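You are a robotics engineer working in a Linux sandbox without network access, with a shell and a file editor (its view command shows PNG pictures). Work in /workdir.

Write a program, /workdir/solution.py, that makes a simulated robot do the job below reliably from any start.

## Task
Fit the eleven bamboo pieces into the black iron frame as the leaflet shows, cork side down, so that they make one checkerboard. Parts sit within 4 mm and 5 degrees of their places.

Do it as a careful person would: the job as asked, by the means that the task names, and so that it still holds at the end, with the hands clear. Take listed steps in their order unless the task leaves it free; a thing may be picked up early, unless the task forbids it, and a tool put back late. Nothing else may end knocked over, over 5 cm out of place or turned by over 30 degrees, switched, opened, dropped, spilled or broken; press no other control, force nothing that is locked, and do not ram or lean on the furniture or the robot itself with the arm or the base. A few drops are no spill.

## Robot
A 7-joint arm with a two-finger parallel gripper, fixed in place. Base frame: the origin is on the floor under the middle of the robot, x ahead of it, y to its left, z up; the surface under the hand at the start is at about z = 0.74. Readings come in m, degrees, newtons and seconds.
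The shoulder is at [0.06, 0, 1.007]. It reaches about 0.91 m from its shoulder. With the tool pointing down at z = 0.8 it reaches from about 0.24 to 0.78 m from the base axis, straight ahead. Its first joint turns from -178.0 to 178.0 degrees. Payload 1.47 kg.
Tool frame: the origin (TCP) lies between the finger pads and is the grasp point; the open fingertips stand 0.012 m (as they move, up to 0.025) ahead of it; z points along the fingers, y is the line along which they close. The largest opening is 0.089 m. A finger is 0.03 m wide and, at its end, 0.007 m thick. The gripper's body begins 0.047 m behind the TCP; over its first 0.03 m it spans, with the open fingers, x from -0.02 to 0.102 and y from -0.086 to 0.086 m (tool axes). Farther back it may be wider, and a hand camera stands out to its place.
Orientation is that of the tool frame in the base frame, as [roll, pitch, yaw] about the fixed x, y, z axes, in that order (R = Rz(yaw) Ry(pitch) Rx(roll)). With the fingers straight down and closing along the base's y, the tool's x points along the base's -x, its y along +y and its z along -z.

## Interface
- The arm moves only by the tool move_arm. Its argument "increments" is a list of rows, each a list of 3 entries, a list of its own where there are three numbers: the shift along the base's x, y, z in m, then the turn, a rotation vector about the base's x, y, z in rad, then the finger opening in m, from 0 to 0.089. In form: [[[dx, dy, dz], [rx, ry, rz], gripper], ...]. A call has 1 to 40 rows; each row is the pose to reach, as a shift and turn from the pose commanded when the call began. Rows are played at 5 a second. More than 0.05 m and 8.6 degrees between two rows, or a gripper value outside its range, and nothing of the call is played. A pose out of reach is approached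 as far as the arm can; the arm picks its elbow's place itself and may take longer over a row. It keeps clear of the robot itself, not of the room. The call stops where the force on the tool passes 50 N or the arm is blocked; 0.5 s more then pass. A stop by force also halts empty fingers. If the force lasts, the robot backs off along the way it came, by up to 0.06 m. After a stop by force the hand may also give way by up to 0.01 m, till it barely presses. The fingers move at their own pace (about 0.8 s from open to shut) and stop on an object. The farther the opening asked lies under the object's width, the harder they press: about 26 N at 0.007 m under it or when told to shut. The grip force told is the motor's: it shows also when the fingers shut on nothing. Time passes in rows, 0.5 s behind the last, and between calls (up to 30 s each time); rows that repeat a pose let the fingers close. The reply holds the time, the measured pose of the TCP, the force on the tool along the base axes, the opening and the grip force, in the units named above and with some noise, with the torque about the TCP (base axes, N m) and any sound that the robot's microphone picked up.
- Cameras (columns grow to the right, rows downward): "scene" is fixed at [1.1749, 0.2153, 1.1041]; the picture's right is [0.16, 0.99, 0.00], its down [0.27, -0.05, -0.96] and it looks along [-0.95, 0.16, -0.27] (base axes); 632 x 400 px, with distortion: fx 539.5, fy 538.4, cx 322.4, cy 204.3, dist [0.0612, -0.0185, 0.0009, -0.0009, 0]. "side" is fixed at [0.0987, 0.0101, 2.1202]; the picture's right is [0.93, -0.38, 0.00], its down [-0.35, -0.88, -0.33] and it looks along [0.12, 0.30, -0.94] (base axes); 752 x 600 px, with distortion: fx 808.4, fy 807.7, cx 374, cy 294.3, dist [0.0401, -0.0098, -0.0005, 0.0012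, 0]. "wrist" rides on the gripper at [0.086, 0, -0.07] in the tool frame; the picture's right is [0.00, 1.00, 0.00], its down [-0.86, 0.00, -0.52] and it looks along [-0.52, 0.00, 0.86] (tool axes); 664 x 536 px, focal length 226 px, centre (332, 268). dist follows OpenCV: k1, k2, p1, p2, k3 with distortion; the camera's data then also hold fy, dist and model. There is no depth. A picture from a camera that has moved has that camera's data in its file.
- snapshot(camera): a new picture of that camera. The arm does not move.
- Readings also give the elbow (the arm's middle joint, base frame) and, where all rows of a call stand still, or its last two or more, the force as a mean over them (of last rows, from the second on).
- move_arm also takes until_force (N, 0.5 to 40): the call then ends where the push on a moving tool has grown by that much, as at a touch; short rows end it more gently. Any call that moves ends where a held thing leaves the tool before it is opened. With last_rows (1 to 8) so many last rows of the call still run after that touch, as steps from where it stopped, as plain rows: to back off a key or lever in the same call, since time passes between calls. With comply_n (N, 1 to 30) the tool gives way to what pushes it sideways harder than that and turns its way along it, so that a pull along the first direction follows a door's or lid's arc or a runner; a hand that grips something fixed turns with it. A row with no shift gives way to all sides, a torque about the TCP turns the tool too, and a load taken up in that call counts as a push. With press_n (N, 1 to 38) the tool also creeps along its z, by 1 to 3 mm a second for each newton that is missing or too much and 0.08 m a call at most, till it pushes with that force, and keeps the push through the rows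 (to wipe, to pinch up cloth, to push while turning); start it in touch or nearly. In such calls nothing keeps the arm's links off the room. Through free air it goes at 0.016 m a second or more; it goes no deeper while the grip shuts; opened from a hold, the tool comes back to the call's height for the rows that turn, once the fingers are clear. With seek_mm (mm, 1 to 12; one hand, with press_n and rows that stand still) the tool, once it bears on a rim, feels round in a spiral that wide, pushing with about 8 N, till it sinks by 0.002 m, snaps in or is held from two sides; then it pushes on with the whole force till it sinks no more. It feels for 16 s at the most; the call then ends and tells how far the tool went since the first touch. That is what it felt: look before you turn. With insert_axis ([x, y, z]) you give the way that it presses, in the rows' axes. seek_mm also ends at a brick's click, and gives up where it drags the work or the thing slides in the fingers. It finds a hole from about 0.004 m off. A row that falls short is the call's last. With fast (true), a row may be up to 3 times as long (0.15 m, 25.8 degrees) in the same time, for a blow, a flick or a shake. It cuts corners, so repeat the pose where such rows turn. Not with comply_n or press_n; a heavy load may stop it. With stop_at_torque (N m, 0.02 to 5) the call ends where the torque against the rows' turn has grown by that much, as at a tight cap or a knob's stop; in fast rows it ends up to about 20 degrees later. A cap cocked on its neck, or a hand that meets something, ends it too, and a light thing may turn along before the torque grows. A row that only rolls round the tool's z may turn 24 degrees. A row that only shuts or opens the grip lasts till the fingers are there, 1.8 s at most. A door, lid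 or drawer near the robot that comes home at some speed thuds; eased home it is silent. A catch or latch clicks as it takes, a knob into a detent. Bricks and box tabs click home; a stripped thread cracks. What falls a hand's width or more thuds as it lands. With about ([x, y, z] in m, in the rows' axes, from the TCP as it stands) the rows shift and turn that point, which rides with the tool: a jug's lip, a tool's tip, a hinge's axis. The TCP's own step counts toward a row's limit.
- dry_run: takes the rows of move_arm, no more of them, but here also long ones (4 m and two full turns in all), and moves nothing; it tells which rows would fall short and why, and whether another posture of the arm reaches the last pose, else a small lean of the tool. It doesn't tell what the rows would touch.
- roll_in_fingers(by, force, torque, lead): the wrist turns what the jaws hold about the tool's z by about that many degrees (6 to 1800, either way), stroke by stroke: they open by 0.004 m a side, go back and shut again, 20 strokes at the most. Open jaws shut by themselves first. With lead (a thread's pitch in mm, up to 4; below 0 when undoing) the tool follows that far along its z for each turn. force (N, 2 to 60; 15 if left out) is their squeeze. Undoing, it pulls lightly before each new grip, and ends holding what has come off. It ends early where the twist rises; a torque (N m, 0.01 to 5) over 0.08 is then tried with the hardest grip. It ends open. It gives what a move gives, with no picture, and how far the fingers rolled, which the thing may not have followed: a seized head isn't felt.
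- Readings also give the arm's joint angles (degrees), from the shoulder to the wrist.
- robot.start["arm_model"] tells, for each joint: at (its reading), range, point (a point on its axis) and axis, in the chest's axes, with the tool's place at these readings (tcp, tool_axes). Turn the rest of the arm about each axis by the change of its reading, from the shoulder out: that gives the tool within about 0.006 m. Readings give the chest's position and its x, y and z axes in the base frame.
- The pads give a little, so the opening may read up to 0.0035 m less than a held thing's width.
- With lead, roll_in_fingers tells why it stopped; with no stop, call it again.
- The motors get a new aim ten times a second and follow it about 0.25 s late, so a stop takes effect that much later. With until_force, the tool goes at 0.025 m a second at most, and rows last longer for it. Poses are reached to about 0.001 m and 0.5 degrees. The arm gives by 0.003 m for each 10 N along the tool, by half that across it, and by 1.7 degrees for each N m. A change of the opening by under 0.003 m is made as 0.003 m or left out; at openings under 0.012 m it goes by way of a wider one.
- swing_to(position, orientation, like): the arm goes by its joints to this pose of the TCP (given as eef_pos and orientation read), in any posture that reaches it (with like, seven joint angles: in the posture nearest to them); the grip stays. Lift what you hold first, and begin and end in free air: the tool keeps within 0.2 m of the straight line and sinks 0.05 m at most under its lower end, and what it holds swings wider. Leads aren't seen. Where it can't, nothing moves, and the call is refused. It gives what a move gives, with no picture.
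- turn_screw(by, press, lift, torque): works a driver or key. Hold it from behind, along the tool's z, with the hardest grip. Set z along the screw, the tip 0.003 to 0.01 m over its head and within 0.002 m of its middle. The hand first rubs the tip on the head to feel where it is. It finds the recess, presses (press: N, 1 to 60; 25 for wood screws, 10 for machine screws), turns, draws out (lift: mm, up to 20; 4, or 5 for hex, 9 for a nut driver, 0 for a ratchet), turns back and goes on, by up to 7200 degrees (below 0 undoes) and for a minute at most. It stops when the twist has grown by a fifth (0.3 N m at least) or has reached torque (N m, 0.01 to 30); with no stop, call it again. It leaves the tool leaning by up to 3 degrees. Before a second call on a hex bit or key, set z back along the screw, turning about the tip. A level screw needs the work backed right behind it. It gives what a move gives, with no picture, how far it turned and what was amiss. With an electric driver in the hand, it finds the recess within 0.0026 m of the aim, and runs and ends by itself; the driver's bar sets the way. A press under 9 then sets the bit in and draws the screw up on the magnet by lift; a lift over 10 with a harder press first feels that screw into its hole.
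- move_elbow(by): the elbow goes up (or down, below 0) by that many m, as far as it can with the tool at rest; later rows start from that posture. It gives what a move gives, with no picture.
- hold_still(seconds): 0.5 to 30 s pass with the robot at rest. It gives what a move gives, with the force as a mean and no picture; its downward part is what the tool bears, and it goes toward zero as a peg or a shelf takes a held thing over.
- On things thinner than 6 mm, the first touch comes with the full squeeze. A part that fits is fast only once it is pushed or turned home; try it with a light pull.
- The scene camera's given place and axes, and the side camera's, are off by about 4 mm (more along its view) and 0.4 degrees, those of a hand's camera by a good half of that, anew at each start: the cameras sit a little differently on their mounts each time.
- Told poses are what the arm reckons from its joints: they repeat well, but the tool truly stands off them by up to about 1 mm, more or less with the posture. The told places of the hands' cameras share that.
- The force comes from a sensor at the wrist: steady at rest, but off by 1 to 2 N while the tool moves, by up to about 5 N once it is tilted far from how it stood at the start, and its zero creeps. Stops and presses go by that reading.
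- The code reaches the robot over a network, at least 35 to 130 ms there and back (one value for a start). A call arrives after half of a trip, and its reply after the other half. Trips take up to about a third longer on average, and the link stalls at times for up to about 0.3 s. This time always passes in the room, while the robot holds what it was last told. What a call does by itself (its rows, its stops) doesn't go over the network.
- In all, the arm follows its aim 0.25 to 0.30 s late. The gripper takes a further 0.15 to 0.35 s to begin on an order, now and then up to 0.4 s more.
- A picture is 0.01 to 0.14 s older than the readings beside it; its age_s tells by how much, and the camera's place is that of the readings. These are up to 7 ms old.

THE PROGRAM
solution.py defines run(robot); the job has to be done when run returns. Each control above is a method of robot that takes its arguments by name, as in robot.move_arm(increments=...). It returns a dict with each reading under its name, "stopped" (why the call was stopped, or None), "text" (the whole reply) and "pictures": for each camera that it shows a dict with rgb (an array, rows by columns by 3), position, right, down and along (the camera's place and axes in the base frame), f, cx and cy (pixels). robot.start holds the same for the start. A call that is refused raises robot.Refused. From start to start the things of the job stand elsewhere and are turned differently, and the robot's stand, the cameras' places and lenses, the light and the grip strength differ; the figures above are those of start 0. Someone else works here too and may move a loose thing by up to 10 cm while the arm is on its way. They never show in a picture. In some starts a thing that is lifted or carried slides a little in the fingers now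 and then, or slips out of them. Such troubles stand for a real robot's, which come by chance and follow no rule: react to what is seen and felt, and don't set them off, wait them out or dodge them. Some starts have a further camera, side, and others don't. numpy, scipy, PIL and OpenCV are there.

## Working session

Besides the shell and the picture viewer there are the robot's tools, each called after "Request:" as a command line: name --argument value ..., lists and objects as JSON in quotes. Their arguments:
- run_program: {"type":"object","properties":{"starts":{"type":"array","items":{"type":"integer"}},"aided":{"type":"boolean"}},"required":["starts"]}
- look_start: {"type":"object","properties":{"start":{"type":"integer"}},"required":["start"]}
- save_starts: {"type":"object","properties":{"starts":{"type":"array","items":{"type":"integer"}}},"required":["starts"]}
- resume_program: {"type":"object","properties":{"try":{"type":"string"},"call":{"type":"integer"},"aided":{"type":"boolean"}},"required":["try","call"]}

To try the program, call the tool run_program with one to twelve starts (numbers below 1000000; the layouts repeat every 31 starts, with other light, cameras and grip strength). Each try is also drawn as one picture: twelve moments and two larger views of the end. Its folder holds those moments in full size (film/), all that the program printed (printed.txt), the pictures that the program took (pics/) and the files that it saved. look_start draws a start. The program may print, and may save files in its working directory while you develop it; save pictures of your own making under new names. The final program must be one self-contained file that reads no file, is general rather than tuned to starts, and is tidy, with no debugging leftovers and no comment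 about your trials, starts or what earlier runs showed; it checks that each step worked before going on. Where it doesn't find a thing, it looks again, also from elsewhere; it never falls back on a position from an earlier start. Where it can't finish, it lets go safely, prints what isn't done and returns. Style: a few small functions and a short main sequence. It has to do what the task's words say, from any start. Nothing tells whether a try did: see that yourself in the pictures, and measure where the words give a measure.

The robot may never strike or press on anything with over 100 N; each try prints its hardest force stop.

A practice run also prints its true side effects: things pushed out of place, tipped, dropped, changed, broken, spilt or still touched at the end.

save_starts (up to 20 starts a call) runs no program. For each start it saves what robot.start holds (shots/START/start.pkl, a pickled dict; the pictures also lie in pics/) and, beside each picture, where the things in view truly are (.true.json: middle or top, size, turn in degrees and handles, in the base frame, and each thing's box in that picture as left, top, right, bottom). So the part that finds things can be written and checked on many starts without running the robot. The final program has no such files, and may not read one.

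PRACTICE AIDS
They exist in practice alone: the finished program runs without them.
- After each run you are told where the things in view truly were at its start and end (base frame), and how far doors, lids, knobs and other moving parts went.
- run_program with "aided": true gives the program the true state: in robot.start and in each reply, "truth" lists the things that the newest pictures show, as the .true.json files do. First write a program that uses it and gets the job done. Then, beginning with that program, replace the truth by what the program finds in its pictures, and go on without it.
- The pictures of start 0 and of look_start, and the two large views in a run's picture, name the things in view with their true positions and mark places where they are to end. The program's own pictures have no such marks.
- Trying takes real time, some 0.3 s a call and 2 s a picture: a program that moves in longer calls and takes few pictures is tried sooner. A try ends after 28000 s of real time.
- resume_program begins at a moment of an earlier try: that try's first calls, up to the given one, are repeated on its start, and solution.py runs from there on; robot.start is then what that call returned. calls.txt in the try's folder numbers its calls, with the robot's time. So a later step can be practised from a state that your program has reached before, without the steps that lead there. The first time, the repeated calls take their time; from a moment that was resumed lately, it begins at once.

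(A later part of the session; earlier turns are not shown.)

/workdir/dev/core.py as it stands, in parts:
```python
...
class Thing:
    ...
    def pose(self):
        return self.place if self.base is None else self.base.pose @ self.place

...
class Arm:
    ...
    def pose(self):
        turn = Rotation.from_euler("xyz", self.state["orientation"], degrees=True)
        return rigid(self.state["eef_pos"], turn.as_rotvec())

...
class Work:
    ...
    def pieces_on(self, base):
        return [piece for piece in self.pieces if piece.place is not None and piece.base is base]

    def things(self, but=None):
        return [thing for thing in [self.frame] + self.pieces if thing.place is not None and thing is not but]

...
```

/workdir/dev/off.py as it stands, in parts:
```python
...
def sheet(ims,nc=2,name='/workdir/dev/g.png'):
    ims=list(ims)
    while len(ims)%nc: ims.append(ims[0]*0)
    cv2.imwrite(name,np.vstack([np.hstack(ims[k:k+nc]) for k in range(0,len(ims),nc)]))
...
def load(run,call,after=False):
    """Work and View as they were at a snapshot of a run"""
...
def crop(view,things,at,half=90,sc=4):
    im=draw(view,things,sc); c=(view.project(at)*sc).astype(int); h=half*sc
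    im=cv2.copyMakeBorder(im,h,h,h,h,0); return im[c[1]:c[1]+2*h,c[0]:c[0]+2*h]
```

```bash
cd /workdir; sed -n 760,1080p dev/core.py
```

```text
    """How far above its place the hand has to let go, for the fingers to stay clear of all else."""
    points, others = finger_points(hand, width, width + RELEASE), work.things(but=piece)
    if room(others, points) > margin:
        return 0.0
    return next((up for up in np.arange(1, 17) * MM if room(others, points + (0, 0, up)) > margin), np.inf)


def slot_grips(work, piece):
    """Grips with which the piece can be set into its slot, with the cost of that added."""
    usable = []
    for lean, depth in product(np.array([0, 8, 16, 24, 32, -8, -16]) * DEG, (9 * MM, 12 * MM)):
        for grip in grips(piece, lean, depth):
            hand = work.slot(piece) @ grip.pose
            cost = work.cost(hand)
            if cost < np.inf and (drop := release_height(work, piece, hand, grip.width, 2 * MM)) < 0.0155:
                usable.append(grip._replace(cost=grip.cost + cost + (drop - 2 * depth) / 0.006 + 3))
    return sorted(usable, key=lambda grip: grip.cost)


def free_places(work, piece):
    """Level poses on bare table within easy reach, in groups of one spot each, the nearest first."""
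    known = np.float32(work.table_points)
    hull, others = cv2.convexHull(known), work.things(but=piece)
    spots = []
    for spot in product(*(np.arange(low, high, 0.02) for low, high in zip(known.min(0), known.max(0)))):
        space = room(others, np.array([(*spot, TABLE)]))
        if cv2.pointPolygonTest(hull, spot, True) > 0.02 and space > 0.04 and 0.42 < norm(spot - SHOULDER[:2]) < 0.67:
            spots.append((norm(spot - piece.pose[:2, 3]) - 5 * min(space, 0.075), spot))
    for _, spot in sorted(spots)[:40]:
        poses = spun(rigid((*spot, TABLE), (0, 0, heading(piece.pose))), step=20 * DEG)[1:]
        yield [pose for pose in poses if room(others, apply(pose, np.vstack(piece.blocks))) > 0.012]


def plan_move(work, piece):
    """A grip that takes the piece to its slot or, failing that, to a place from where one does."""
    final = slot_grips(work, piece)
    direct = cheapest(taking(work, piece, piece.pose, grip) for grip in final)
    if direct.cost < 6:
        return direct
    first = [taking(work, piece, piece.pose, grip, skew) for lean in np.arange(-55, 56, 11) * DEG
             for grip in grips(piece, lean, 0.014) for skew in np.array([0, 12, -12, 24, -24]) * DEG]
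    first = sorted((plan for plan in first if plan.cost < np.inf), key=lambda plan: plan.cost)[:6]
    for poses in free_places(work, piece):
        detours = []
        for pose in poses:
            then = cheapest(taking(work, piece, pose, grip) for grip in final[:12]).cost
            turn = norm(difference(piece.pose, pose)[3:])
            detours += [plan._replace(cost=plan.cost + taking(work, piece, pose, plan.grip).cost + turn + then, goal=pose)
                        for plan in first if then < direct.cost - 2]
        if (detour := cheapest(detours)).cost < np.inf:
            return detour
        if direct.cost < np.inf:
            break
    if direct.cost == np.inf:
        raise Setback(f"no grip reaches {piece.name} and its slot")
    return direct


# ---------------------------------------------------------------- looking

def look_from(work, radius, bearing, height, turn=0, lean=0):
    work.arm.opening = WIDEST
    work.travel(from_polar(radius, bearing, height, turn * DEG, lean * DEG))
    return work.arm.look()


def backdrop(work):
    return dict.fromkeys(work.things(), FIXED)


def spot_frame(work):
    """Brings the hand camera over the frame, from where the first pictures show it, and finds it."""
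    arm, frame = work.arm, work.frame
    views = [View(picture, arm if name == "wrist" else None) for name, picture in arm.robot.start["pictures"].items()]
    pose, share = match(views, frame, spun(on_table(arm.pose), np.pi / 2), 0.65, 8 * MM)
    arm.raise_elbow()
    own, guess = bearing_of(arm.pose[:, 3]), bearing_of(pose[:, 3])
    first = [guess] if share > 0.45 and abs(guess - own) < 70 * DEG else []
    for bearing in first + [own + aside * DEG for aside in (0, -35, 35, -70, 70)]:
        view = look_from(work, 0.5, bearing, 1.02, lean=25)
        pose = find_frame([view], frame, on_table(view.pose), 0.35, np.pi)
        if best_fit([view], frame, [pose], {frame: LYING}, MOUNT) > 0.55:
            frame.put(pose)
            return view
    frame.lose()
    raise Setback("the frame is not to be seen")


def survey(work):
    """Finds frame, leaflet and pieces, and with them the true place of the hand's camera."""
    arm, frame = work.arm, work.frame
    views = [spot_frame(work)]
    middle = frame.pose[:2, 3]
    for radius, aside, turn, lean in ((0.56, -28, 0, 25), (0.5, -17, 90, 0), (0.5, 17, -90, 0), (0.56, 28, 0, 25)):
        views.append(look_from(work, radius, bearing_of(middle) + aside * DEG, 1.02, turn, lean))
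    work.leaflet = find_leaflet(views, middle)
    find_pieces(views, work.pieces, wood_spots(views, middle, 0.55))
    refine(views, dict.fromkeys(work.things(), LYING), MOUNT, (6, 5, 4, 3, 2, 1.5))
    arm.mount_error = inv(views[0].told) @ views[0].pose
    frame.put(handle_side(views, frame))
    take_stock(work, views, middle, 0.55)
    work.table_points = [thing.pose[:2, 3] for thing in work.things()]


def track_frame(work, views):
    """Measures the frame and the pieces in it; a frame that was moved is looked for nearby."""
    frame, before = work.frame, on_table(work.frame.pose)
    poses = [before]
    if best_fit(views, frame, poses, backdrop(work) | {frame: NEARBY}) < 0.6:
        bare = [view.without(work.pieces_on(None) + work.pieces_on(work.arm)) for view in views]
        poses.append(find_frame(bare, frame, before, 0.13, 60 * DEG))
        if best_fit(views, frame, poses, backdrop(work) | {frame: NEARBY}) < 0.4:
            frame.put(before)
            work.frame_in_doubt = True
            raise Setback("the frame is not where it was")
    refine(views, backdrop(work) | dict.fromkeys(work.pieces_on(frame), SEATED) | {frame: NEARBY})
    work.frame_in_doubt = False


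def take_stock(work, views, middle, span):
    """Forgets loose pieces that have gone from their places, and looks for all that are missing."""
    def verify(pieces):
        shares = refine(views, backdrop(work) | dict.fromkeys(pieces, LYING))
        for piece in pieces:
            if shares[piece] < 0.5:
                piece.lose()

    verify([piece for piece in work.pieces_on(None) if max(view.shows(piece.pose[:3, 3]) for view in views) > 0.95])
    if work.missing:
        bare = [view.without(work.things()) for view in views]
        verify(find_pieces(bare, work.missing, wood_spots(bare, middle, span)))


def look_round(work, point):
    """Three pictures of a point on the table, from different sides."""
    radius, bearing = norm(point - SHOULDER[:2]), bearing_of(point)
    radius = np.clip(radius - 0.03, 0.36, 0.6)
    return [look_from(work, radius - 0.05 * (side == 0), bearing + 0.05 / radius * side, 0.92, 70 * side)
            for side in (-1, 0, 1)]


def search(work, piece):
    """Looks for a piece round the place where it was last, and then over the whole table."""
    middle = work.frame.pose[:2, 3]
    points = [] if piece.last_seen is None else [piece.last_seen[:2, 3]]
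    points += [from_polar(0.6, bearing_of(middle) + aside * DEG, 0)[:2, 3] for aside in (0, -30, 30)]
    for point in points:
        views = look_round(work, point)
        take_stock(work, views, point, 0.3)
        if piece.place is not None:
            return
        bare = [view.without(work.things()) for view in views]
        spots = sorted(wood_spots(bare, point, 0.25), key=lambda spot: norm(spot - point))[:2]
        poses = list(fallen_poses(bare, piece, [point, *spots]))
        upright = [pose for pose in poses if pose[2, 2] > 0.6]
        if any(group and best_fit(views, piece, group, backdrop(work) | {piece: FREE}) > least
               for group, least in ((upright, 0.6), (poses, 0.5))):
            if close(piece.pose, work.slot(piece), 2.5 * MM, 3 * DEG):
                piece.put(piece.pose, work.frame)
            return
        piece.place = None
    raise Setback(f"{piece.name} is not to be seen")


def measure_piece(work, piece):
    """Measures a lying piece from close by, and tells whether it is still about where it was."""
    view, before = work.arm.look(), piece.pose
    bare = view.without(work.things(but=piece))
    pose, _ = match([bare], piece, spun(before, 20 * DEG, 4 * DEG), 0.025, 1.5 * MM)
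    if best_fit([view], piece, [before, pose], backdrop(work) | {piece: NEARBY}) < 0.45:
        piece.put(before)
        piece.lose()
        raise Setback(f"{piece.name} is not where it was")
    return close(before, piece.pose, 6 * MM, 5 * DEG)


def measure_held(work, view, piece):
    """Between the pads a piece can slide, and turn about the line along which they close."""
    closing, before, hand = abs(piece.place[1, :3]), piece.pose, work.arm.pose
    plays = backdrop(work) | {piece: np.r_[3 * MM - 2 * MM * closing, 0.2 * DEG + 3 * DEG * closing]}
    if best_fit([view], piece, [before], plays) < 0.7:
        slides = product((0, -4 * MM, 4 * MM), (0, 3.5 * MM, 7 * MM, 10.5 * MM), (0, -8 * DEG, 8 * DEG))
        poses = [nudged(before, np.r_[along * hand[:3, 0] - (0, 0, down), turn * hand[:3, 1]])
                 for along, down, turn in slides]
        if best_fit([view], piece, poses, plays) < 0.5:
            piece.put(before, work.arm)
            raise Setback(f"{piece.name} has slid in the fingers")


# ---------------------------------------------------------------- the job

def lift(work, piece):
    lowest = apply(piece.pose, np.vstack(piece.blocks))[:, 2].min()
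    work.arm.rise(max(TABLE + FLOOR + CARRY - lowest, 0.015))


def take(work, piece, plan):
    arm, width = work.arm, plan.grip.width
    hand = piece.pose @ plan.approach
    work.misses.append(hand)
    arm.follow([backed_off(hand, 0.028), backed_off(hand, 0.02)])
    if arm.feel_toward(hand, force=5) > 2 * MM:
        raise Setback(f"the fingers met something at {piece.name}")
    if not -3 * MM < arm.set_fingers(width - 0.009) - width < 5 * MM:
        raise Setback(f"the fingers did not close on {piece.name}")
    x, _, z = apply(inv(arm.pose), hand[:3, 3])
    piece.last_seen, piece.base, piece.place = piece.pose, arm, rigid((x, 0, z)) @ inv(plan.grip.pose)
    work.misses.pop()
    lift(work, piece)


def let_go(work, piece, pose, base=None):
    arm = work.arm
    arm.set_fingers(arm.state["grip_width"] + RELEASE)
    piece.put(pose, base)
    arm.rise(0.035)


def set_down(work, piece, goal):
    work.travel(raised(goal, FLOOR + CARRY) @ inv(piece.place))
    work.arm.lower(FLOOR + CARRY - 0.015, force=3, step=5 * MM)
    work.arm.lower(piece.pose[2, 3] - goal[2, 3] + MM, force=3)
    let_go(work, piece, goal)


def hover_over_slot(work, piece):
    """Brings the held piece over its slot, and returns the pose of the hand that seats it."""
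    for _ in range(4):
        hand = work.slot(piece) @ inv(piece.place)
        if margins(hand, work.leaflet).min() < -0.3:
            break
        work.travel(raised(hand, CARRY))
        view = work.arm.look()
        measure_held(work, view, piece)
        track_frame(work, [view])
        if close(hand, work.slot(piece) @ inv(piece.place), 4 * MM, 4 * DEG):
            return work.slot(piece) @ inv(piece.place)
    raise Setback(f"this grip does not bring {piece.name} to its slot")


def check_seat(work, piece):
    view = work.arm.look()
    track_frame(work, [view])
    share = best_fit([view], piece, [work.slot(piece)], backdrop(work) | {piece: SETTLING})
    if share < 0.5 or not close(piece.pose, work.slot(piece), 2.5 * MM, 3 * DEG):
        piece.lose()
        raise Setback(f"{piece.name} does not sit in its slot")
    piece.place = rigid((*piece.place[:2, 3], FLOOR), (0, 0, heading(piece.place)))


def insert(work, piece):
    arm = work.arm
    for _ in range(3):
        hand = hover_over_slot(work, piece)
        arm.settle(raised(hand, HEIGHT + 4 * MM))
        height = min(release_height(work, piece, hand, arm.state["grip_width"], 0), 0.013)
        if height + arm.lower(arm.pose[2, 3] - hand[2, 3] - height, force=10, step=MM) < 0.0145:
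            let_go(work, piece, work.slot(piece), work.frame)
            check_seat(work, piece)
            return
        lift(work, piece)
    work.misses.append(hand)
    raise Setback(f"{piece.name} did not go in")


def move_piece(work, piece):
    plan = plan_move(work, piece)
    work.arm.opening = plan.opening
    work.travel(backed_off(piece.pose @ plan.approach, HOVER))
    if measure_piece(work, piece):
        take(work, piece, plan)
        if plan.goal is None:
            insert(work, piece)
        else:
            set_down(work, piece, plan.goal)


def recover(work):
    """After a setback: puts back what the hand still holds, lifts it clear and sets the arm upright."""
    arm = work.arm
    for piece in work.pieces_on(arm):
        if arm.holding:
            lift(work, piece)
            set_down(work, piece, piece.last_seen)
        else:
            piece.lose()
    arm.set_fingers(arm.state["grip_width"] + RELEASE)
    arm.rise(max(TABLE + 0.1 - arm.pose[2, 3], 0))
    if abs(arm.state["joint angles"][4]) > 45:
        arm.rise(0.12)
        arm.raise_elbow()


def next_step(work):
    """Does the next thing that is to be done, and tells whether the board is complete."""
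    waiting = [piece for piece in work.pieces if piece.base is not work.frame]
    if work.frame.place is None:
        survey(work)
    elif work.frame_in_doubt:
        track_frame(work, look_round(work, work.frame.pose[:2, 3]))
    elif work.missing:
        search(work, work.missing[0])
    elif waiting:
        move_piece(work, waiting[0])
    else:
        return True
    return False


def run(robot):
    work, trouble, setbacks = Work(robot), None, 0
    while setbacks < 8:
        try:
            if trouble:
                recover(work)
                trouble = None
            if next_step(work):
                break
        except (Setback, robot.Refused) as setback:
            trouble, setbacks = setback, setbacks + 1
    work.arm.rise(0.1)
```

```bash
cd /workdir/dev; cat trailer.py; echo ------; cat off.py; echo ------; cat summ.py; echo -----; cat stress.py; echo -----; cat resume.py; cat mk.sh; ls; ls ../runs | tail -30
```

```text
# ======== practice diagnostics ========
import pickle as _pickle, time as _time, traceback as _tb, copy as _copy
_NAMES = "stepped zigzag crooked notched tee corner angle square long hooked thick".split()
_log = open("log.txt", "w")
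_S = dict(n=0, work=None, truth={}, pic=0)
def L(*a):
    print(*a, file=_log); _log.flush()
def _mm(d): return "[%s | %s]" % (" ".join("%.2f" % v for v in np.array(d[:3]) / MM), " ".join("%.2f" % v for v in np.array(d[3:]) / DEG))
def _tname(t): return "iron frame" if t.name == "frame" else _NAMES[int(t.name.split()[1]) - 1] + " bamboo piece"
def _terr(t):
    tr = _S["truth"].get(_tname(t))
    if tr is None or t.place is None: return ""
    c = apply(t.pose, np.array([0, .022, .009]) if t.name == "frame" else np.array([0, 0, .01]))
    return "vs truth %s yaw %.1f tilt %s" % (np.round((c - tr["centre"]) / MM, 1), wrap(2 * (heading(t.pose) - tr["yaw"] * DEG)) / 2 / DEG, tr.get("tilt"))
def _tamper(f, k): return f(**k)
class _Robot:
    def __init__(s, r): s._r = r; s.start = r.start; s.Refused = r.Refused; s._take(r.start)
    def _take(s, o):
        for t in o.get("truth") or []: _S["truth"][t["name"]] = t
    def __getattr__(s, name):
        f = getattr(s._r, name)
        def call(**k):
            _S["n"] += 1
            try: o = _tamper(f, k) if name == "move_arm" else f(**k)
            except Exception as e:
                L("  #%d %s REFUSED %s" % (_S["n"], name, e)); raise
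            s._take(o)
            if name == "snapshot": _S["pic"] = _S["n"]; L("  #%d snapshot" % _S["n"])
            elif "eef_pos" in o:
                L("  #%d %s n%d %s t%.0f pos %s ori %s g%.1f/%.0f F%s J%s %s" % (_S["n"], name[:4], len(k.get("increments", [])), {a: b for a, b in k.items() if a in ("until_force", "press_n", "seek_mm", "comply_n")} or "", o["t"], o["eef_pos"], o["orientation"], o["grip_width"] / MM, o["grip_force"], o["wrist_force"], np.round(o["joint angles"]).astype(int).tolist(), o["stopped"] or ""))
            return o
        return call
def _wrap(name, before=None, after=None):
    f = globals()[name]
    def g(*a, **k):
        c = before(*a, **k) if before else None
        try: r = f(*a, **k)
        except Setback as e:
            L("!", name, "setback:", e); raise
        if after: after(r, c, *a, **k)
        return r
    globals()[name] = g
def _state():
    w = _S["work"]
    return dict(arm=w.arm.pose, width=w.arm.state["grip_width"], mount=w.arm.mount_error, leaflet=w.leaflet, truth=dict(_S["truth"]),
                things={t.name: (None if t.place is None else t.pose, "arm" if t.base is w.arm else "frame" if t.base is w.frame else None) for t in [w.frame] + w.pieces})
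_look = Arm.look
def _look2(self):
    v = _look(self); _S.setdefault("looks", {})[_S["pic"]] = _state(); _pickle.dump(_S["looks"], open("looks.pkl", "wb")); return v
Arm.look = _look2
_winit = Work.__init__
def _winit2(self, robot): _winit(self, robot); _S["work"] = self
Work.__init__ = _winit2
def _bf(r, c, views, t, poses, *a):
    w = _S["work"]; rel = "slot " + _mm(difference(t.slot, t.place)) if t.base is w.frame else ""
    L("    fit %s n%d %.2f moved %s %s %s mytilt %.0f" % (t.name, len(poses), r, _mm(difference(poses[0], t.pose)), rel, _terr(t), np.arccos(min(t.pose[2, 2], 1)) / DEG))
_wrap("best_fit", None, _bf)
_wrap("track_frame", None, lambda r, c, w, views: L("    seats", " ".join("%d:%.1f,%.1f,%.1f" % (n + 1, *(difference(p.slot, p.place)[[0, 1, 5]] / (MM, MM, DEG))) for n, p in enumerate(w.pieces) if p.base is w.frame)))
_wrap("take_stock", None, lambda r, c, w, *a: L("    stock missing", [(p.name, _S["truth"].get(_tname(p), {}).get("centre"), _S["truth"].get(_tname(p), {}).get("tilt")) for p in w.missing]))
def _sv(r, c, work):
    _S["surveyed"] = True
    L("survey mount", _mm(difference(np.eye(4), work.arm.mount_error)), "leaflet", None if work.leaflet is None else np.round([*work.leaflet[:2, 3], heading(work.leaflet) / DEG], 3), "missing", [p.name for p in work.pieces if p.place is None])
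_wrap("survey", None, _sv)
def _pl(r, c, work, piece):
    q = to_polar(piece.pose @ r.approach); q2 = to_polar((work.slot(piece) if r.goal is None else r.goal) @ r.grip.pose)
    f = lambda q: "r%.2f az%.0f turn%.0f lean%.0f" % (q[0], *(q[[1, 3, 4]] / DEG))
    L("== plan %s cost %.1f width %.0f grip %s: %s -> %s %s (%.1fs)" % (piece.name, r.cost, r.grip.width / MM, np.round(r.grip.pose[:3, 3] / MM), f(q), f(q2), "SLOT" if r.goal is None else "STAGE", _time.process_time() - c))
_wrap("plan_move", lambda *a: _time.process_time(), _pl)
for _n in ("search", "recover", "take", "insert", "set_down", "measure_piece", "check_seat", "next_step"):
    if _n in globals(): _wrap(_n, lambda *a, _n=_n, **k: _n != "next_step" and L(" >", _n))
_run = run
def run(robot):
    try: _run(_Robot(robot))
    except Exception:
        L(_tb.format_exc()); print("CRASH", _tb.format_exc()[-300:])
    w = _S["work"]
    print("calls", _S["n"], "seated", len(w.pieces_on(w.frame)), "cpu %.0f" % _time.process_time())
    L("END seated", len(w.pieces_on(w.frame)))
------
"""offline helpers"""
import pickle,sys,time,types
import core
from core import *
NAMES=dict(zip("123456789AB","stepped zigzag crooked notched tee corner angle square long hooked thick".split()))
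def fake(T,w,err=np.eye(4)): return types.SimpleNamespace(pose=T,state={'grip_width':w},mount_error=err)
def true_pose(t):
    T=rigid([*t['centre'][:2],TABLE],[0,0,t['yaw']*DEG])
    return T@rigid([0,-.022,0]) if t['name']=='iron frame' else T@rigid([0,-.099,0]) if t['name']=='leaflet' else T
def err(pose,t,sym=False):
    d=difference(true_pose(t),pose); a=d[5]
    if sym: a=wrap(2*a)/2
    return np.round([norm(d[:2])/MM,a/DEG],1)
def draw(view,things,sc=2):
    im=cv2.resize((255*(view.rgb[:,:,::-1]/255)**.7).astype('u1'),None,fx=sc,fy=sc,interpolation=cv2.INTER_CUBIC)
    m=cv2.resize((view.layers[0]==0).astype('u1'),None,fx=sc,fy=sc,interpolation=0); cv2.drawContours(im,cv2.findContours(m,0,1)[0],-1,(255,0,255),1)
    P,n,o,t,w=outline(view,things)
    if len(P):
        uv=view.project(P); off,cl=edge_offsets(view,uv,n,2)
        for p,nn,d,c in zip(uv,n,off,cl):
            p=(p+.5)*sc-.5; col=(0,255,0) if abs(d)<.5 and c>.3 else (0,0,255)
            cv2.circle(im,tuple(np.round(p*16).astype(int)),12,col,-1,cv2.LINE_AA,4)
            cv2.line(im,tuple(np.round(p*16).astype(int)),tuple(np.round((p+nn*d*sc*3)*16).astype(int)),col,1,cv2.LINE_AA,4)
    return im[:int(470*sc)]
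def sheet(ims,nc=2,name='/workdir/dev/g.png'):
    ims=list(ims)
    while len(ims)%nc: ims.append(ims[0]*0)
    cv2.imwrite(name,np.vstack([np.hstack(ims[k:k+nc]) for k in range(0,len(ims),nc)]))
import json,glob
def load(run,call,after=False):
    """Work and View as they were at a snapshot of a run"""
    looks=pickle.load(open(f'/workdir/runs/{run}/looks.pkl','rb')); st=looks[call]
    n=sorted(looks).index(call); f=sorted(glob.glob(f'/workdir/runs/{run}/pics/*_wrist.png'))
    f=[x for x in f if not x.endswith('000_wrist.png')][n]
    pic=json.load(open(f[:-3]+'json')); pic['rgb']=cv2.imread(f)[:,:,::-1]
    s=dict(eef_pos=st['arm'][:3,3],orientation=Rotation.from_matrix(st['arm'][:3,:3]).as_euler('xyz',degrees=True),grip_width=st['width'])
    w=Work(types.SimpleNamespace(start=s)); w.arm.mount_error=st['mount']; w.leaflet=st['leaflet']; w.truth=st['truth']
    for t in [w.frame]+w.pieces:
        pose,base=st['things'][t.name]
        if pose is not None: t.put(pose,dict(arm=w.arm,frame=w.frame).get(base))
    w.table_points=[t.pose[:2,3] for t in w.things()]
    w.arm.look=lambda: View(pic,w.arm)
    return w,View(pic,w.arm)
def crop(view,things,at,half=90,sc=4):
    im=draw(view,things,sc); c=(view.project(at)*sc).astype(int); h=half*sc
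    im=cv2.copyMakeBorder(im,h,h,h,h,0); return im[c[1]:c[1]+2*h,c[0]:c[0]+2*h]
------
"""summ.py RUNPREFIX...: one line per run + setbacks"""
import sys,glob,re
for pre in sys.argv[1:]:
  for d in sorted(glob.glob(f'/workdir/runs/{pre}*')):
    t=open(d+'/log.txt').read().split('\n'); out=[]; last=''; n=''
    for l in t:
        m=re.match(r'  #(\d+)',l)
        if m: n=m[1]
        if l.startswith('survey'): out.append(re.sub(r'mount \[.*?\] | ?leaflet \[.*?\]| ?missing \[\]','',l[7:]))
        if l.startswith('! ') and l.split('setback:')[1]!=last: last=l.split('setback:')[1]; out.append('#%s%s'%(n,re.sub(r'stopped in row \d+: the held thing.*','SLIP',last)[:45]))
        elif l.startswith('== plan'):
            last=''
            if 'STAGE' in l: out.append('#%s stage %s'%(n,l.split()[3]))
        elif m and 'J[' in l and l.split(']')[-1].strip() and 'left the tool' not in l: out.append('#%s STOP(%s)'%(n,re.sub('stopped in |the ','',l.split(']')[-1].strip())[:22]))
        elif 'REFUSED' in l or 'Error' in l or l.startswith('END') or l.startswith('DROP'): out.append(l[:150])
    print(d.split('/')[-1],'|',' | '.join(out))
-----

import random as _random
_DROPS = dict(left=5, p=0.35)
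def _tamper(f, k):
    w = _S["work"]; rows = k["increments"]
    _random.seed(_S["n"] * 1000 + int(abs(w.arm.pose[0, 3]) * 1e4))
    if not (w.pieces_on(w.arm) and w.arm.holding and len(rows) >= 6 and "until_force" not in k and _DROPS["left"] and _random.random() < _DROPS["p"]):
        return f(**k)
    _DROPS["left"] -= 1
    n = max(len(rows) - _random.choice([0, 1, 2, 2, 3, 3, 4, 5]), 3)
    wide = min(w.arm.state["grip_width"] + 0.012, WIDEST)
    f(increments=rows[:n - 2] + [[a, b, wide] for a, b, _ in rows[n - 2:n]])
    o = dict(f(increments=[[[0, 0, 0], [0, 0, 0], rows[0][2]]] * 3)); o["stopped"] = "stopped in row 1: the held thing left the tool (test)"
    return o
-----

def _restore(robot, run, call):
    looks = _pickle.load(open("/workdir/runs/%s/looks.pkl" % run, "rb"))
    st = looks[max(k for k in looks if k <= call)]
    class R:
        def __getattr__(s, n): return getattr(robot, n)
    r = R(); r.start = dict(robot.start)
    if "eef_pos" not in r.start:
        r.start.update(eef_pos=st["arm"][:3, 3].tolist(), orientation=Rotation.from_matrix(st["arm"][:3, :3]).as_euler("xyz", degrees=True).tolist(), grip_width=st["width"])
    w = Work(r); w.arm.mount_error = st["mount"]; w.leaflet = st["leaflet"]
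    for t in [w.frame] + w.pieces:
        pose, base = st["things"][t.name]
        if pose is not None: t.put(pose, dict(arm=w.arm, frame=w.frame).get(base))
        if base == "arm": w.arm.opening = st["width"] - 0.009
    w.table_points = [t.pose[:2, 3] for t in w.things()]
    _S["surveyed"] = True
    return w
#!/bin/sh
cd /workdir/dev; cat core.py "$@" > ../solution.py; python -m py_compile ../solution.py && echo built
col.py
core.py
core_v1.py
core_v2.py
ed1.py
ed2.py
facts.py
g.png
grid.py
l.png
leaf.py
m1.png
m2.png
mk.sh
mont.py
off.py
pix.npy
plot.py
resume.py
stress.py
summ.py
t1.py
t10.py
t11.py
t12.py
t13.py
t14.py
t15.py
t2.py
t3.py
t4.py
t5.py
t6.py
t7.py
t8.py
t9.py
tail.txt
trailer.py
truth.py
vis.py
x1.py
005_start0
006_start0
007_start0
008_start1
008_start11
008_start12
008_start13
008_start15
008_start17
008_start20
008_start22
008_start24
008_start29
008_start5
008_start9
009_start0
009_start1
010_start0
011_start0
011_start1
011_start12
011_start15
011_start20
011_start9
012_start1
012_start12
012_start15
012_start20
012_start26
012_start9
```

```bash
cd /workdir/dev; python summ.py 012; ls ../runs/012_start1; ls ../runs/012_start1/pics | head -5; ls ../runs/012_start1/pics | wc -l; du -sh ../runs; df -h /workdir | tail -1
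```

```text
012_start1 |  | #17 SLIP | #116 STOP(row 14: force on tool ) | #136 the frame is not where it was | #140 STOP(row 9: force on tool c) | #159 the frame is not where it was | #163 STOP(row 8: force on tool c) | #182 the frame is not where it was | #205 the frame is not where it was | #209 STOP(row 8: force on tool c) | #228 the frame is not where it was | #251 the frame is not where it was | #274 the frame is not where it was | END seated 6
012_start12 |  | #114 stage 7 | #165 the frame is not where it was | #169 STOP(row 9: force on tool c) | #188 the frame is not where it was | #192 STOP(row 8: force on tool c) | #211 the frame is not where it was | #234 the frame is not where it was | #251 piece 9 is not where it was | #268 the frame is not where it was | #272 STOP(row 9: force on tool c) | #291 the frame is not where it was | #314 the frame is not where it was | END seated 8
012_start15 |  | #52 stage 4 | #89 piece 5 has slid in the fingers | #107 piece 5 has slid in the fingers | #123 piece 5 has slid in the fingers | #127 STOP(row 9: force on tool c) | #138 SLIP | #146 no grip reaches piece 5 and its slot | END seated 4
012_start20 |  | #47 SLIP | #384 the frame is not where it was | #389 STOP(row 8: force on tool c) | #408 the frame is not where it was | #413 STOP(row 8: force on tool c) | #432 the frame is not where it was | #437 STOP(row 9: force on tool c) | #456 the frame is not where it was | #461 STOP(row 9: force on tool c) | #480 the frame is not where it was | #485 STOP(row 8: force on tool c) | #504 the frame is not where it was | #509 STOP(row 9: force on tool c) | #528 the frame is not where it was | END seated 6
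012_start26 |  | #58 stage 4 | #97 piece 5 has slid in the fingers | #102 STOP(row 9: force on tool c) | #129 piece 5 does not sit in its slot | #165 the frame is not where it was | #169 STOP(row 8: force on tool c) | #187 the frame is not where it was | #209 the frame is not where it was | #213 STOP(row 8: force on tool c) | #231 the frame is not where it was | #253 the frame is not where it was | #275 the frame is not where it was | END seated 5
012_start9 |  missing ['piece 8'] | #17 stage 1 | #65 SLIP | #109 the frame is not where it was | #113 STOP(row 9: force on tool c) | #131 SLIP | #146 SLIP | #163 the frame is not where it was | #167 STOP(row 9: force on tool c) | #185 the frame is not where it was | #216 the frame is not where it was | #252 the frame is not where it was | END seated 6
calls.txt
film
film.png
log.txt
looks.pkl
pics
printed.txt
solution.py
000_scene.json
000_scene.png
000_side.json
000_side.png
000_wrist.json
126
809M	../runs
/dev/vda        252G  2.4G   79G   3% /
```

View /workdir/runs/011_start0/film.png

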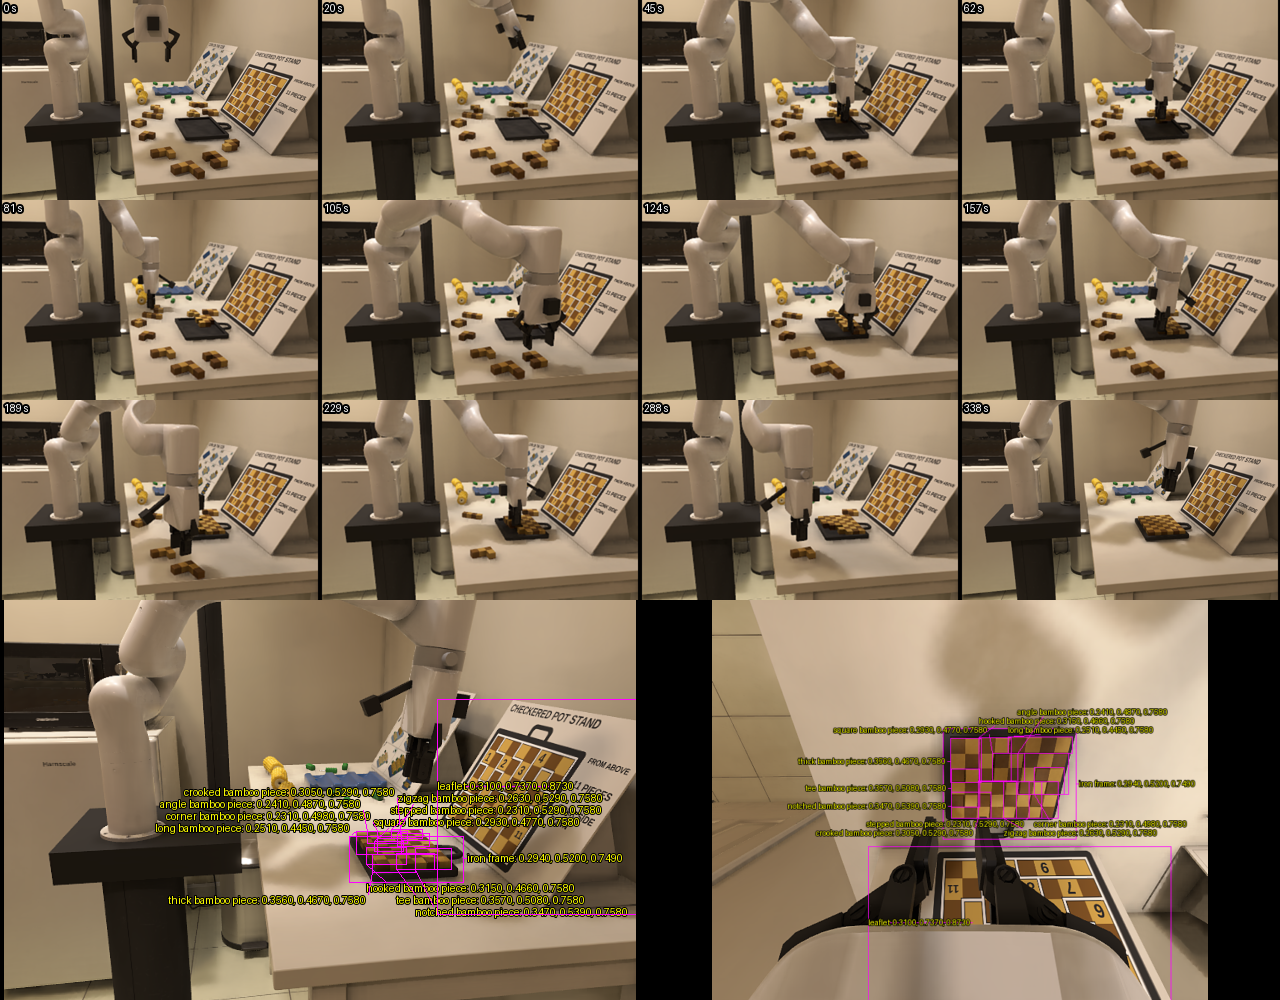

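```bash
cd /workdir/dev; grep -n "fit piece 5\|fit frame\|setback\|> " ../runs/012_start15/log.txt | sed -n 1,200p | awk -F: '$1>130 && $1<260' | cut -c1-210 | head -40
```

```text
132: > check_seat
134:    fit frame n1 0.93 moved [-0.24 0.12 0.08 | 0.00 -0.04 -0.01]  vs truth [0.4 0.5 0.1] yaw -0.2 tilt 0 mytilt 0
137:== plan piece 5 cost 2.9 width 20 grip [-11. -23.  37.]: r0.47 az57 turn86 lean24 -> r0.75 az48 turn-54 lean24 SLOT (0.6s)
140: > measure_piece
142:    fit piece 5 n2 0.78 moved [0.29 0.39 -0.03 | 0.00 0.00 0.11]  vs truth [ 0.5  0.5 -0. ] yaw 0.1 tilt 0 mytilt 0
143: > take
148: > insert
151:    fit piece 5 n1 0.25 moved [0.22 -0.02 0.14 | -0.00 0.01 -0.00]  vs truth [-0.3 -0.7 -0.6] yaw 0.8 tilt 0 mytilt 0
152:    fit piece 5 n36 0.25 moved [0.22 -0.02 0.14 | -0.00 0.01 -0.00]  vs truth [-0.3 -0.7 -0.6] yaw 0.8 tilt 0 mytilt 0
153:! insert setback: piece 5 has slid in the fingers
154:! next_step setback: piece 5 has slid in the fingers
155: > recover
157: > set_down
167:== plan piece 5 cost 2.9 width 20 grip [-11. -23.  37.]: r0.47 az57 turn87 lean24 -> r0.75 az48 turn-54 lean24 SLOT (0.6s)
169: > measure_piece
171:    fit piece 5 n2 0.84 moved [-0.46 0.62 0.06 | -0.00 -0.00 -0.62]  vs truth [0.  0.1 0. ] yaw 0.5 tilt 0 mytilt 0
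172: > take
177: > insert
180:    fit piece 5 n1 0.25 moved [-0.06 0.00 0.23 | -0.03 -0.29 -0.00]  vs truth [ 0.3 -0.3 -0.3] yaw 0.2 tilt 0 mytilt 1
181:    fit piece 5 n36 0.46 moved [-6.20 0.49 -7.60 | 0.33 4.01 0.01]  vs truth [-5.1  0.1 -8.2] yaw 0.2 tilt 0 mytilt 4
182:! insert setback: piece 5 has slid in the fingers
183:! next_step setback: piece 5 has slid in the fingers
184: > recover
186: > set_down
194:== plan piece 5 cost 2.9 width 20 grip [-11. -23.  37.]: r0.47 az57 turn86 lean24 -> r0.75 az48 turn-54 lean24 SLOT (0.6s)
196: > measure_piece
198:    fit piece 5 n2 0.92 moved [1.08 0.66 -0.00 | -0.00 -0.00 -0.40]  vs truth [0.1 0.7 0. ] yaw 0.1 tilt 0 mytilt 0
199: > take
204: > insert
207:    fit piece 5 n1 0.25 moved [-0.25 0.02 0.51 | 0.03 0.35 -0.00]  vs truth [-0.3 -0.4  0.2] yaw -0.1 tilt 1 mytilt 0
208:    fit piece 5 n36 0.25 moved [-0.25 0.02 0.51 | 0.03 0.35 -0.00]  vs truth [-0.3 -0.4  0.2] yaw -0.1 tilt 1 mytilt 0
209:! insert setback: piece 5 has slid in the fingers
210:! next_step setback: piece 5 has slid in the fingers
211: > recover
213: > set_down
221:== plan piece 5 cost 2.9 width 20 grip [-11. -23.  37.]: r0.47 az57 turn86 lean24 -> r0.75 az48 turn-54 lean24 SLOT (0.6s)
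223: > measure_piece
225:    fit piece 5 n2 0.90 moved [-0.34 0.99 0.03 | -0.00 -0.00 -0.19]  vs truth [0.7 0.7 0.1] yaw -0.1 tilt 0 mytilt 0
226: > take
231: > insert
```

```bash
cd /workdir/dev; python - <<'E'
import pickle,glob
for d in sorted(glob.glob('/workdir/runs/01[12]*')):
    l=pickle.load(open(d+'/looks.pkl','rb'))
    held=[k for k,s in l.items() if any(b=='arm' for p,b in s['things'].values())]
    print(d[-12:],len(l),'held',len(held), 'truth' , len(l[max(l)]['truth']))
s=l[max(l)]; print(list(s['truth'].items())[:2])
E
```

```text
s/011_start0 40 held 12 truth 15
s/011_start1 86 held 8 truth 15
/011_start12 43 held 16 truth 15
/011_start15 22 held 3 truth 15
/011_start20 79 held 4 truth 15
s/011_start9 45 held 12 truth 15
s/012_start1 60 held 14 truth 15
/012_start12 66 held 15 truth 15
/012_start15 28 held 7 truth 15
/012_start20 179 held 13 truth 15
/012_start26 57 held 14 truth 15
s/012_start9 61 held 10 truth 15
[('iron frame', {'name': 'iron frame', 'centre': [0.461, 0.573, 0.749], 'size': [0.191, 0.193, 0.017], 'yaw': 2.0, 'tilt': 0, 'foot_top_z': [0.74, 0.757]}), ('long bamboo piece', {'name': 'long bamboo piece', 'centre': [0.292, 0.369, 0.75], 'size': [0.083, 0.02, 0.02], 'yaw': -85.0, 'tilt': 0, 'foot_top_z': [0.74, 0.76]})]
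```

```bash
cd /workdir/dev; sed -n 150p ../runs/012_start15/log.txt; cat > t16.py <<'E'
from off import *
ims=[]
for run,call in [('012_start15',89),('012_start15',107),('012_start26',97),('012_start1',136)]:
    looks=pickle.load(open(f'/workdir/runs/{run}/looks.pkl','rb')); call=max(k for k in looks if k<=call)
    w,v=load(run,call)
    p=w.pieces_on(w.arm)
    at=p[0].pose[:3,3] if p else w.frame.pose[:3,3]
    ims.append(crop(v,w.things(),at,half=130,sc=2))
sheet(ims)
E
python t16.py
```

```text
  #89 snapshot
```

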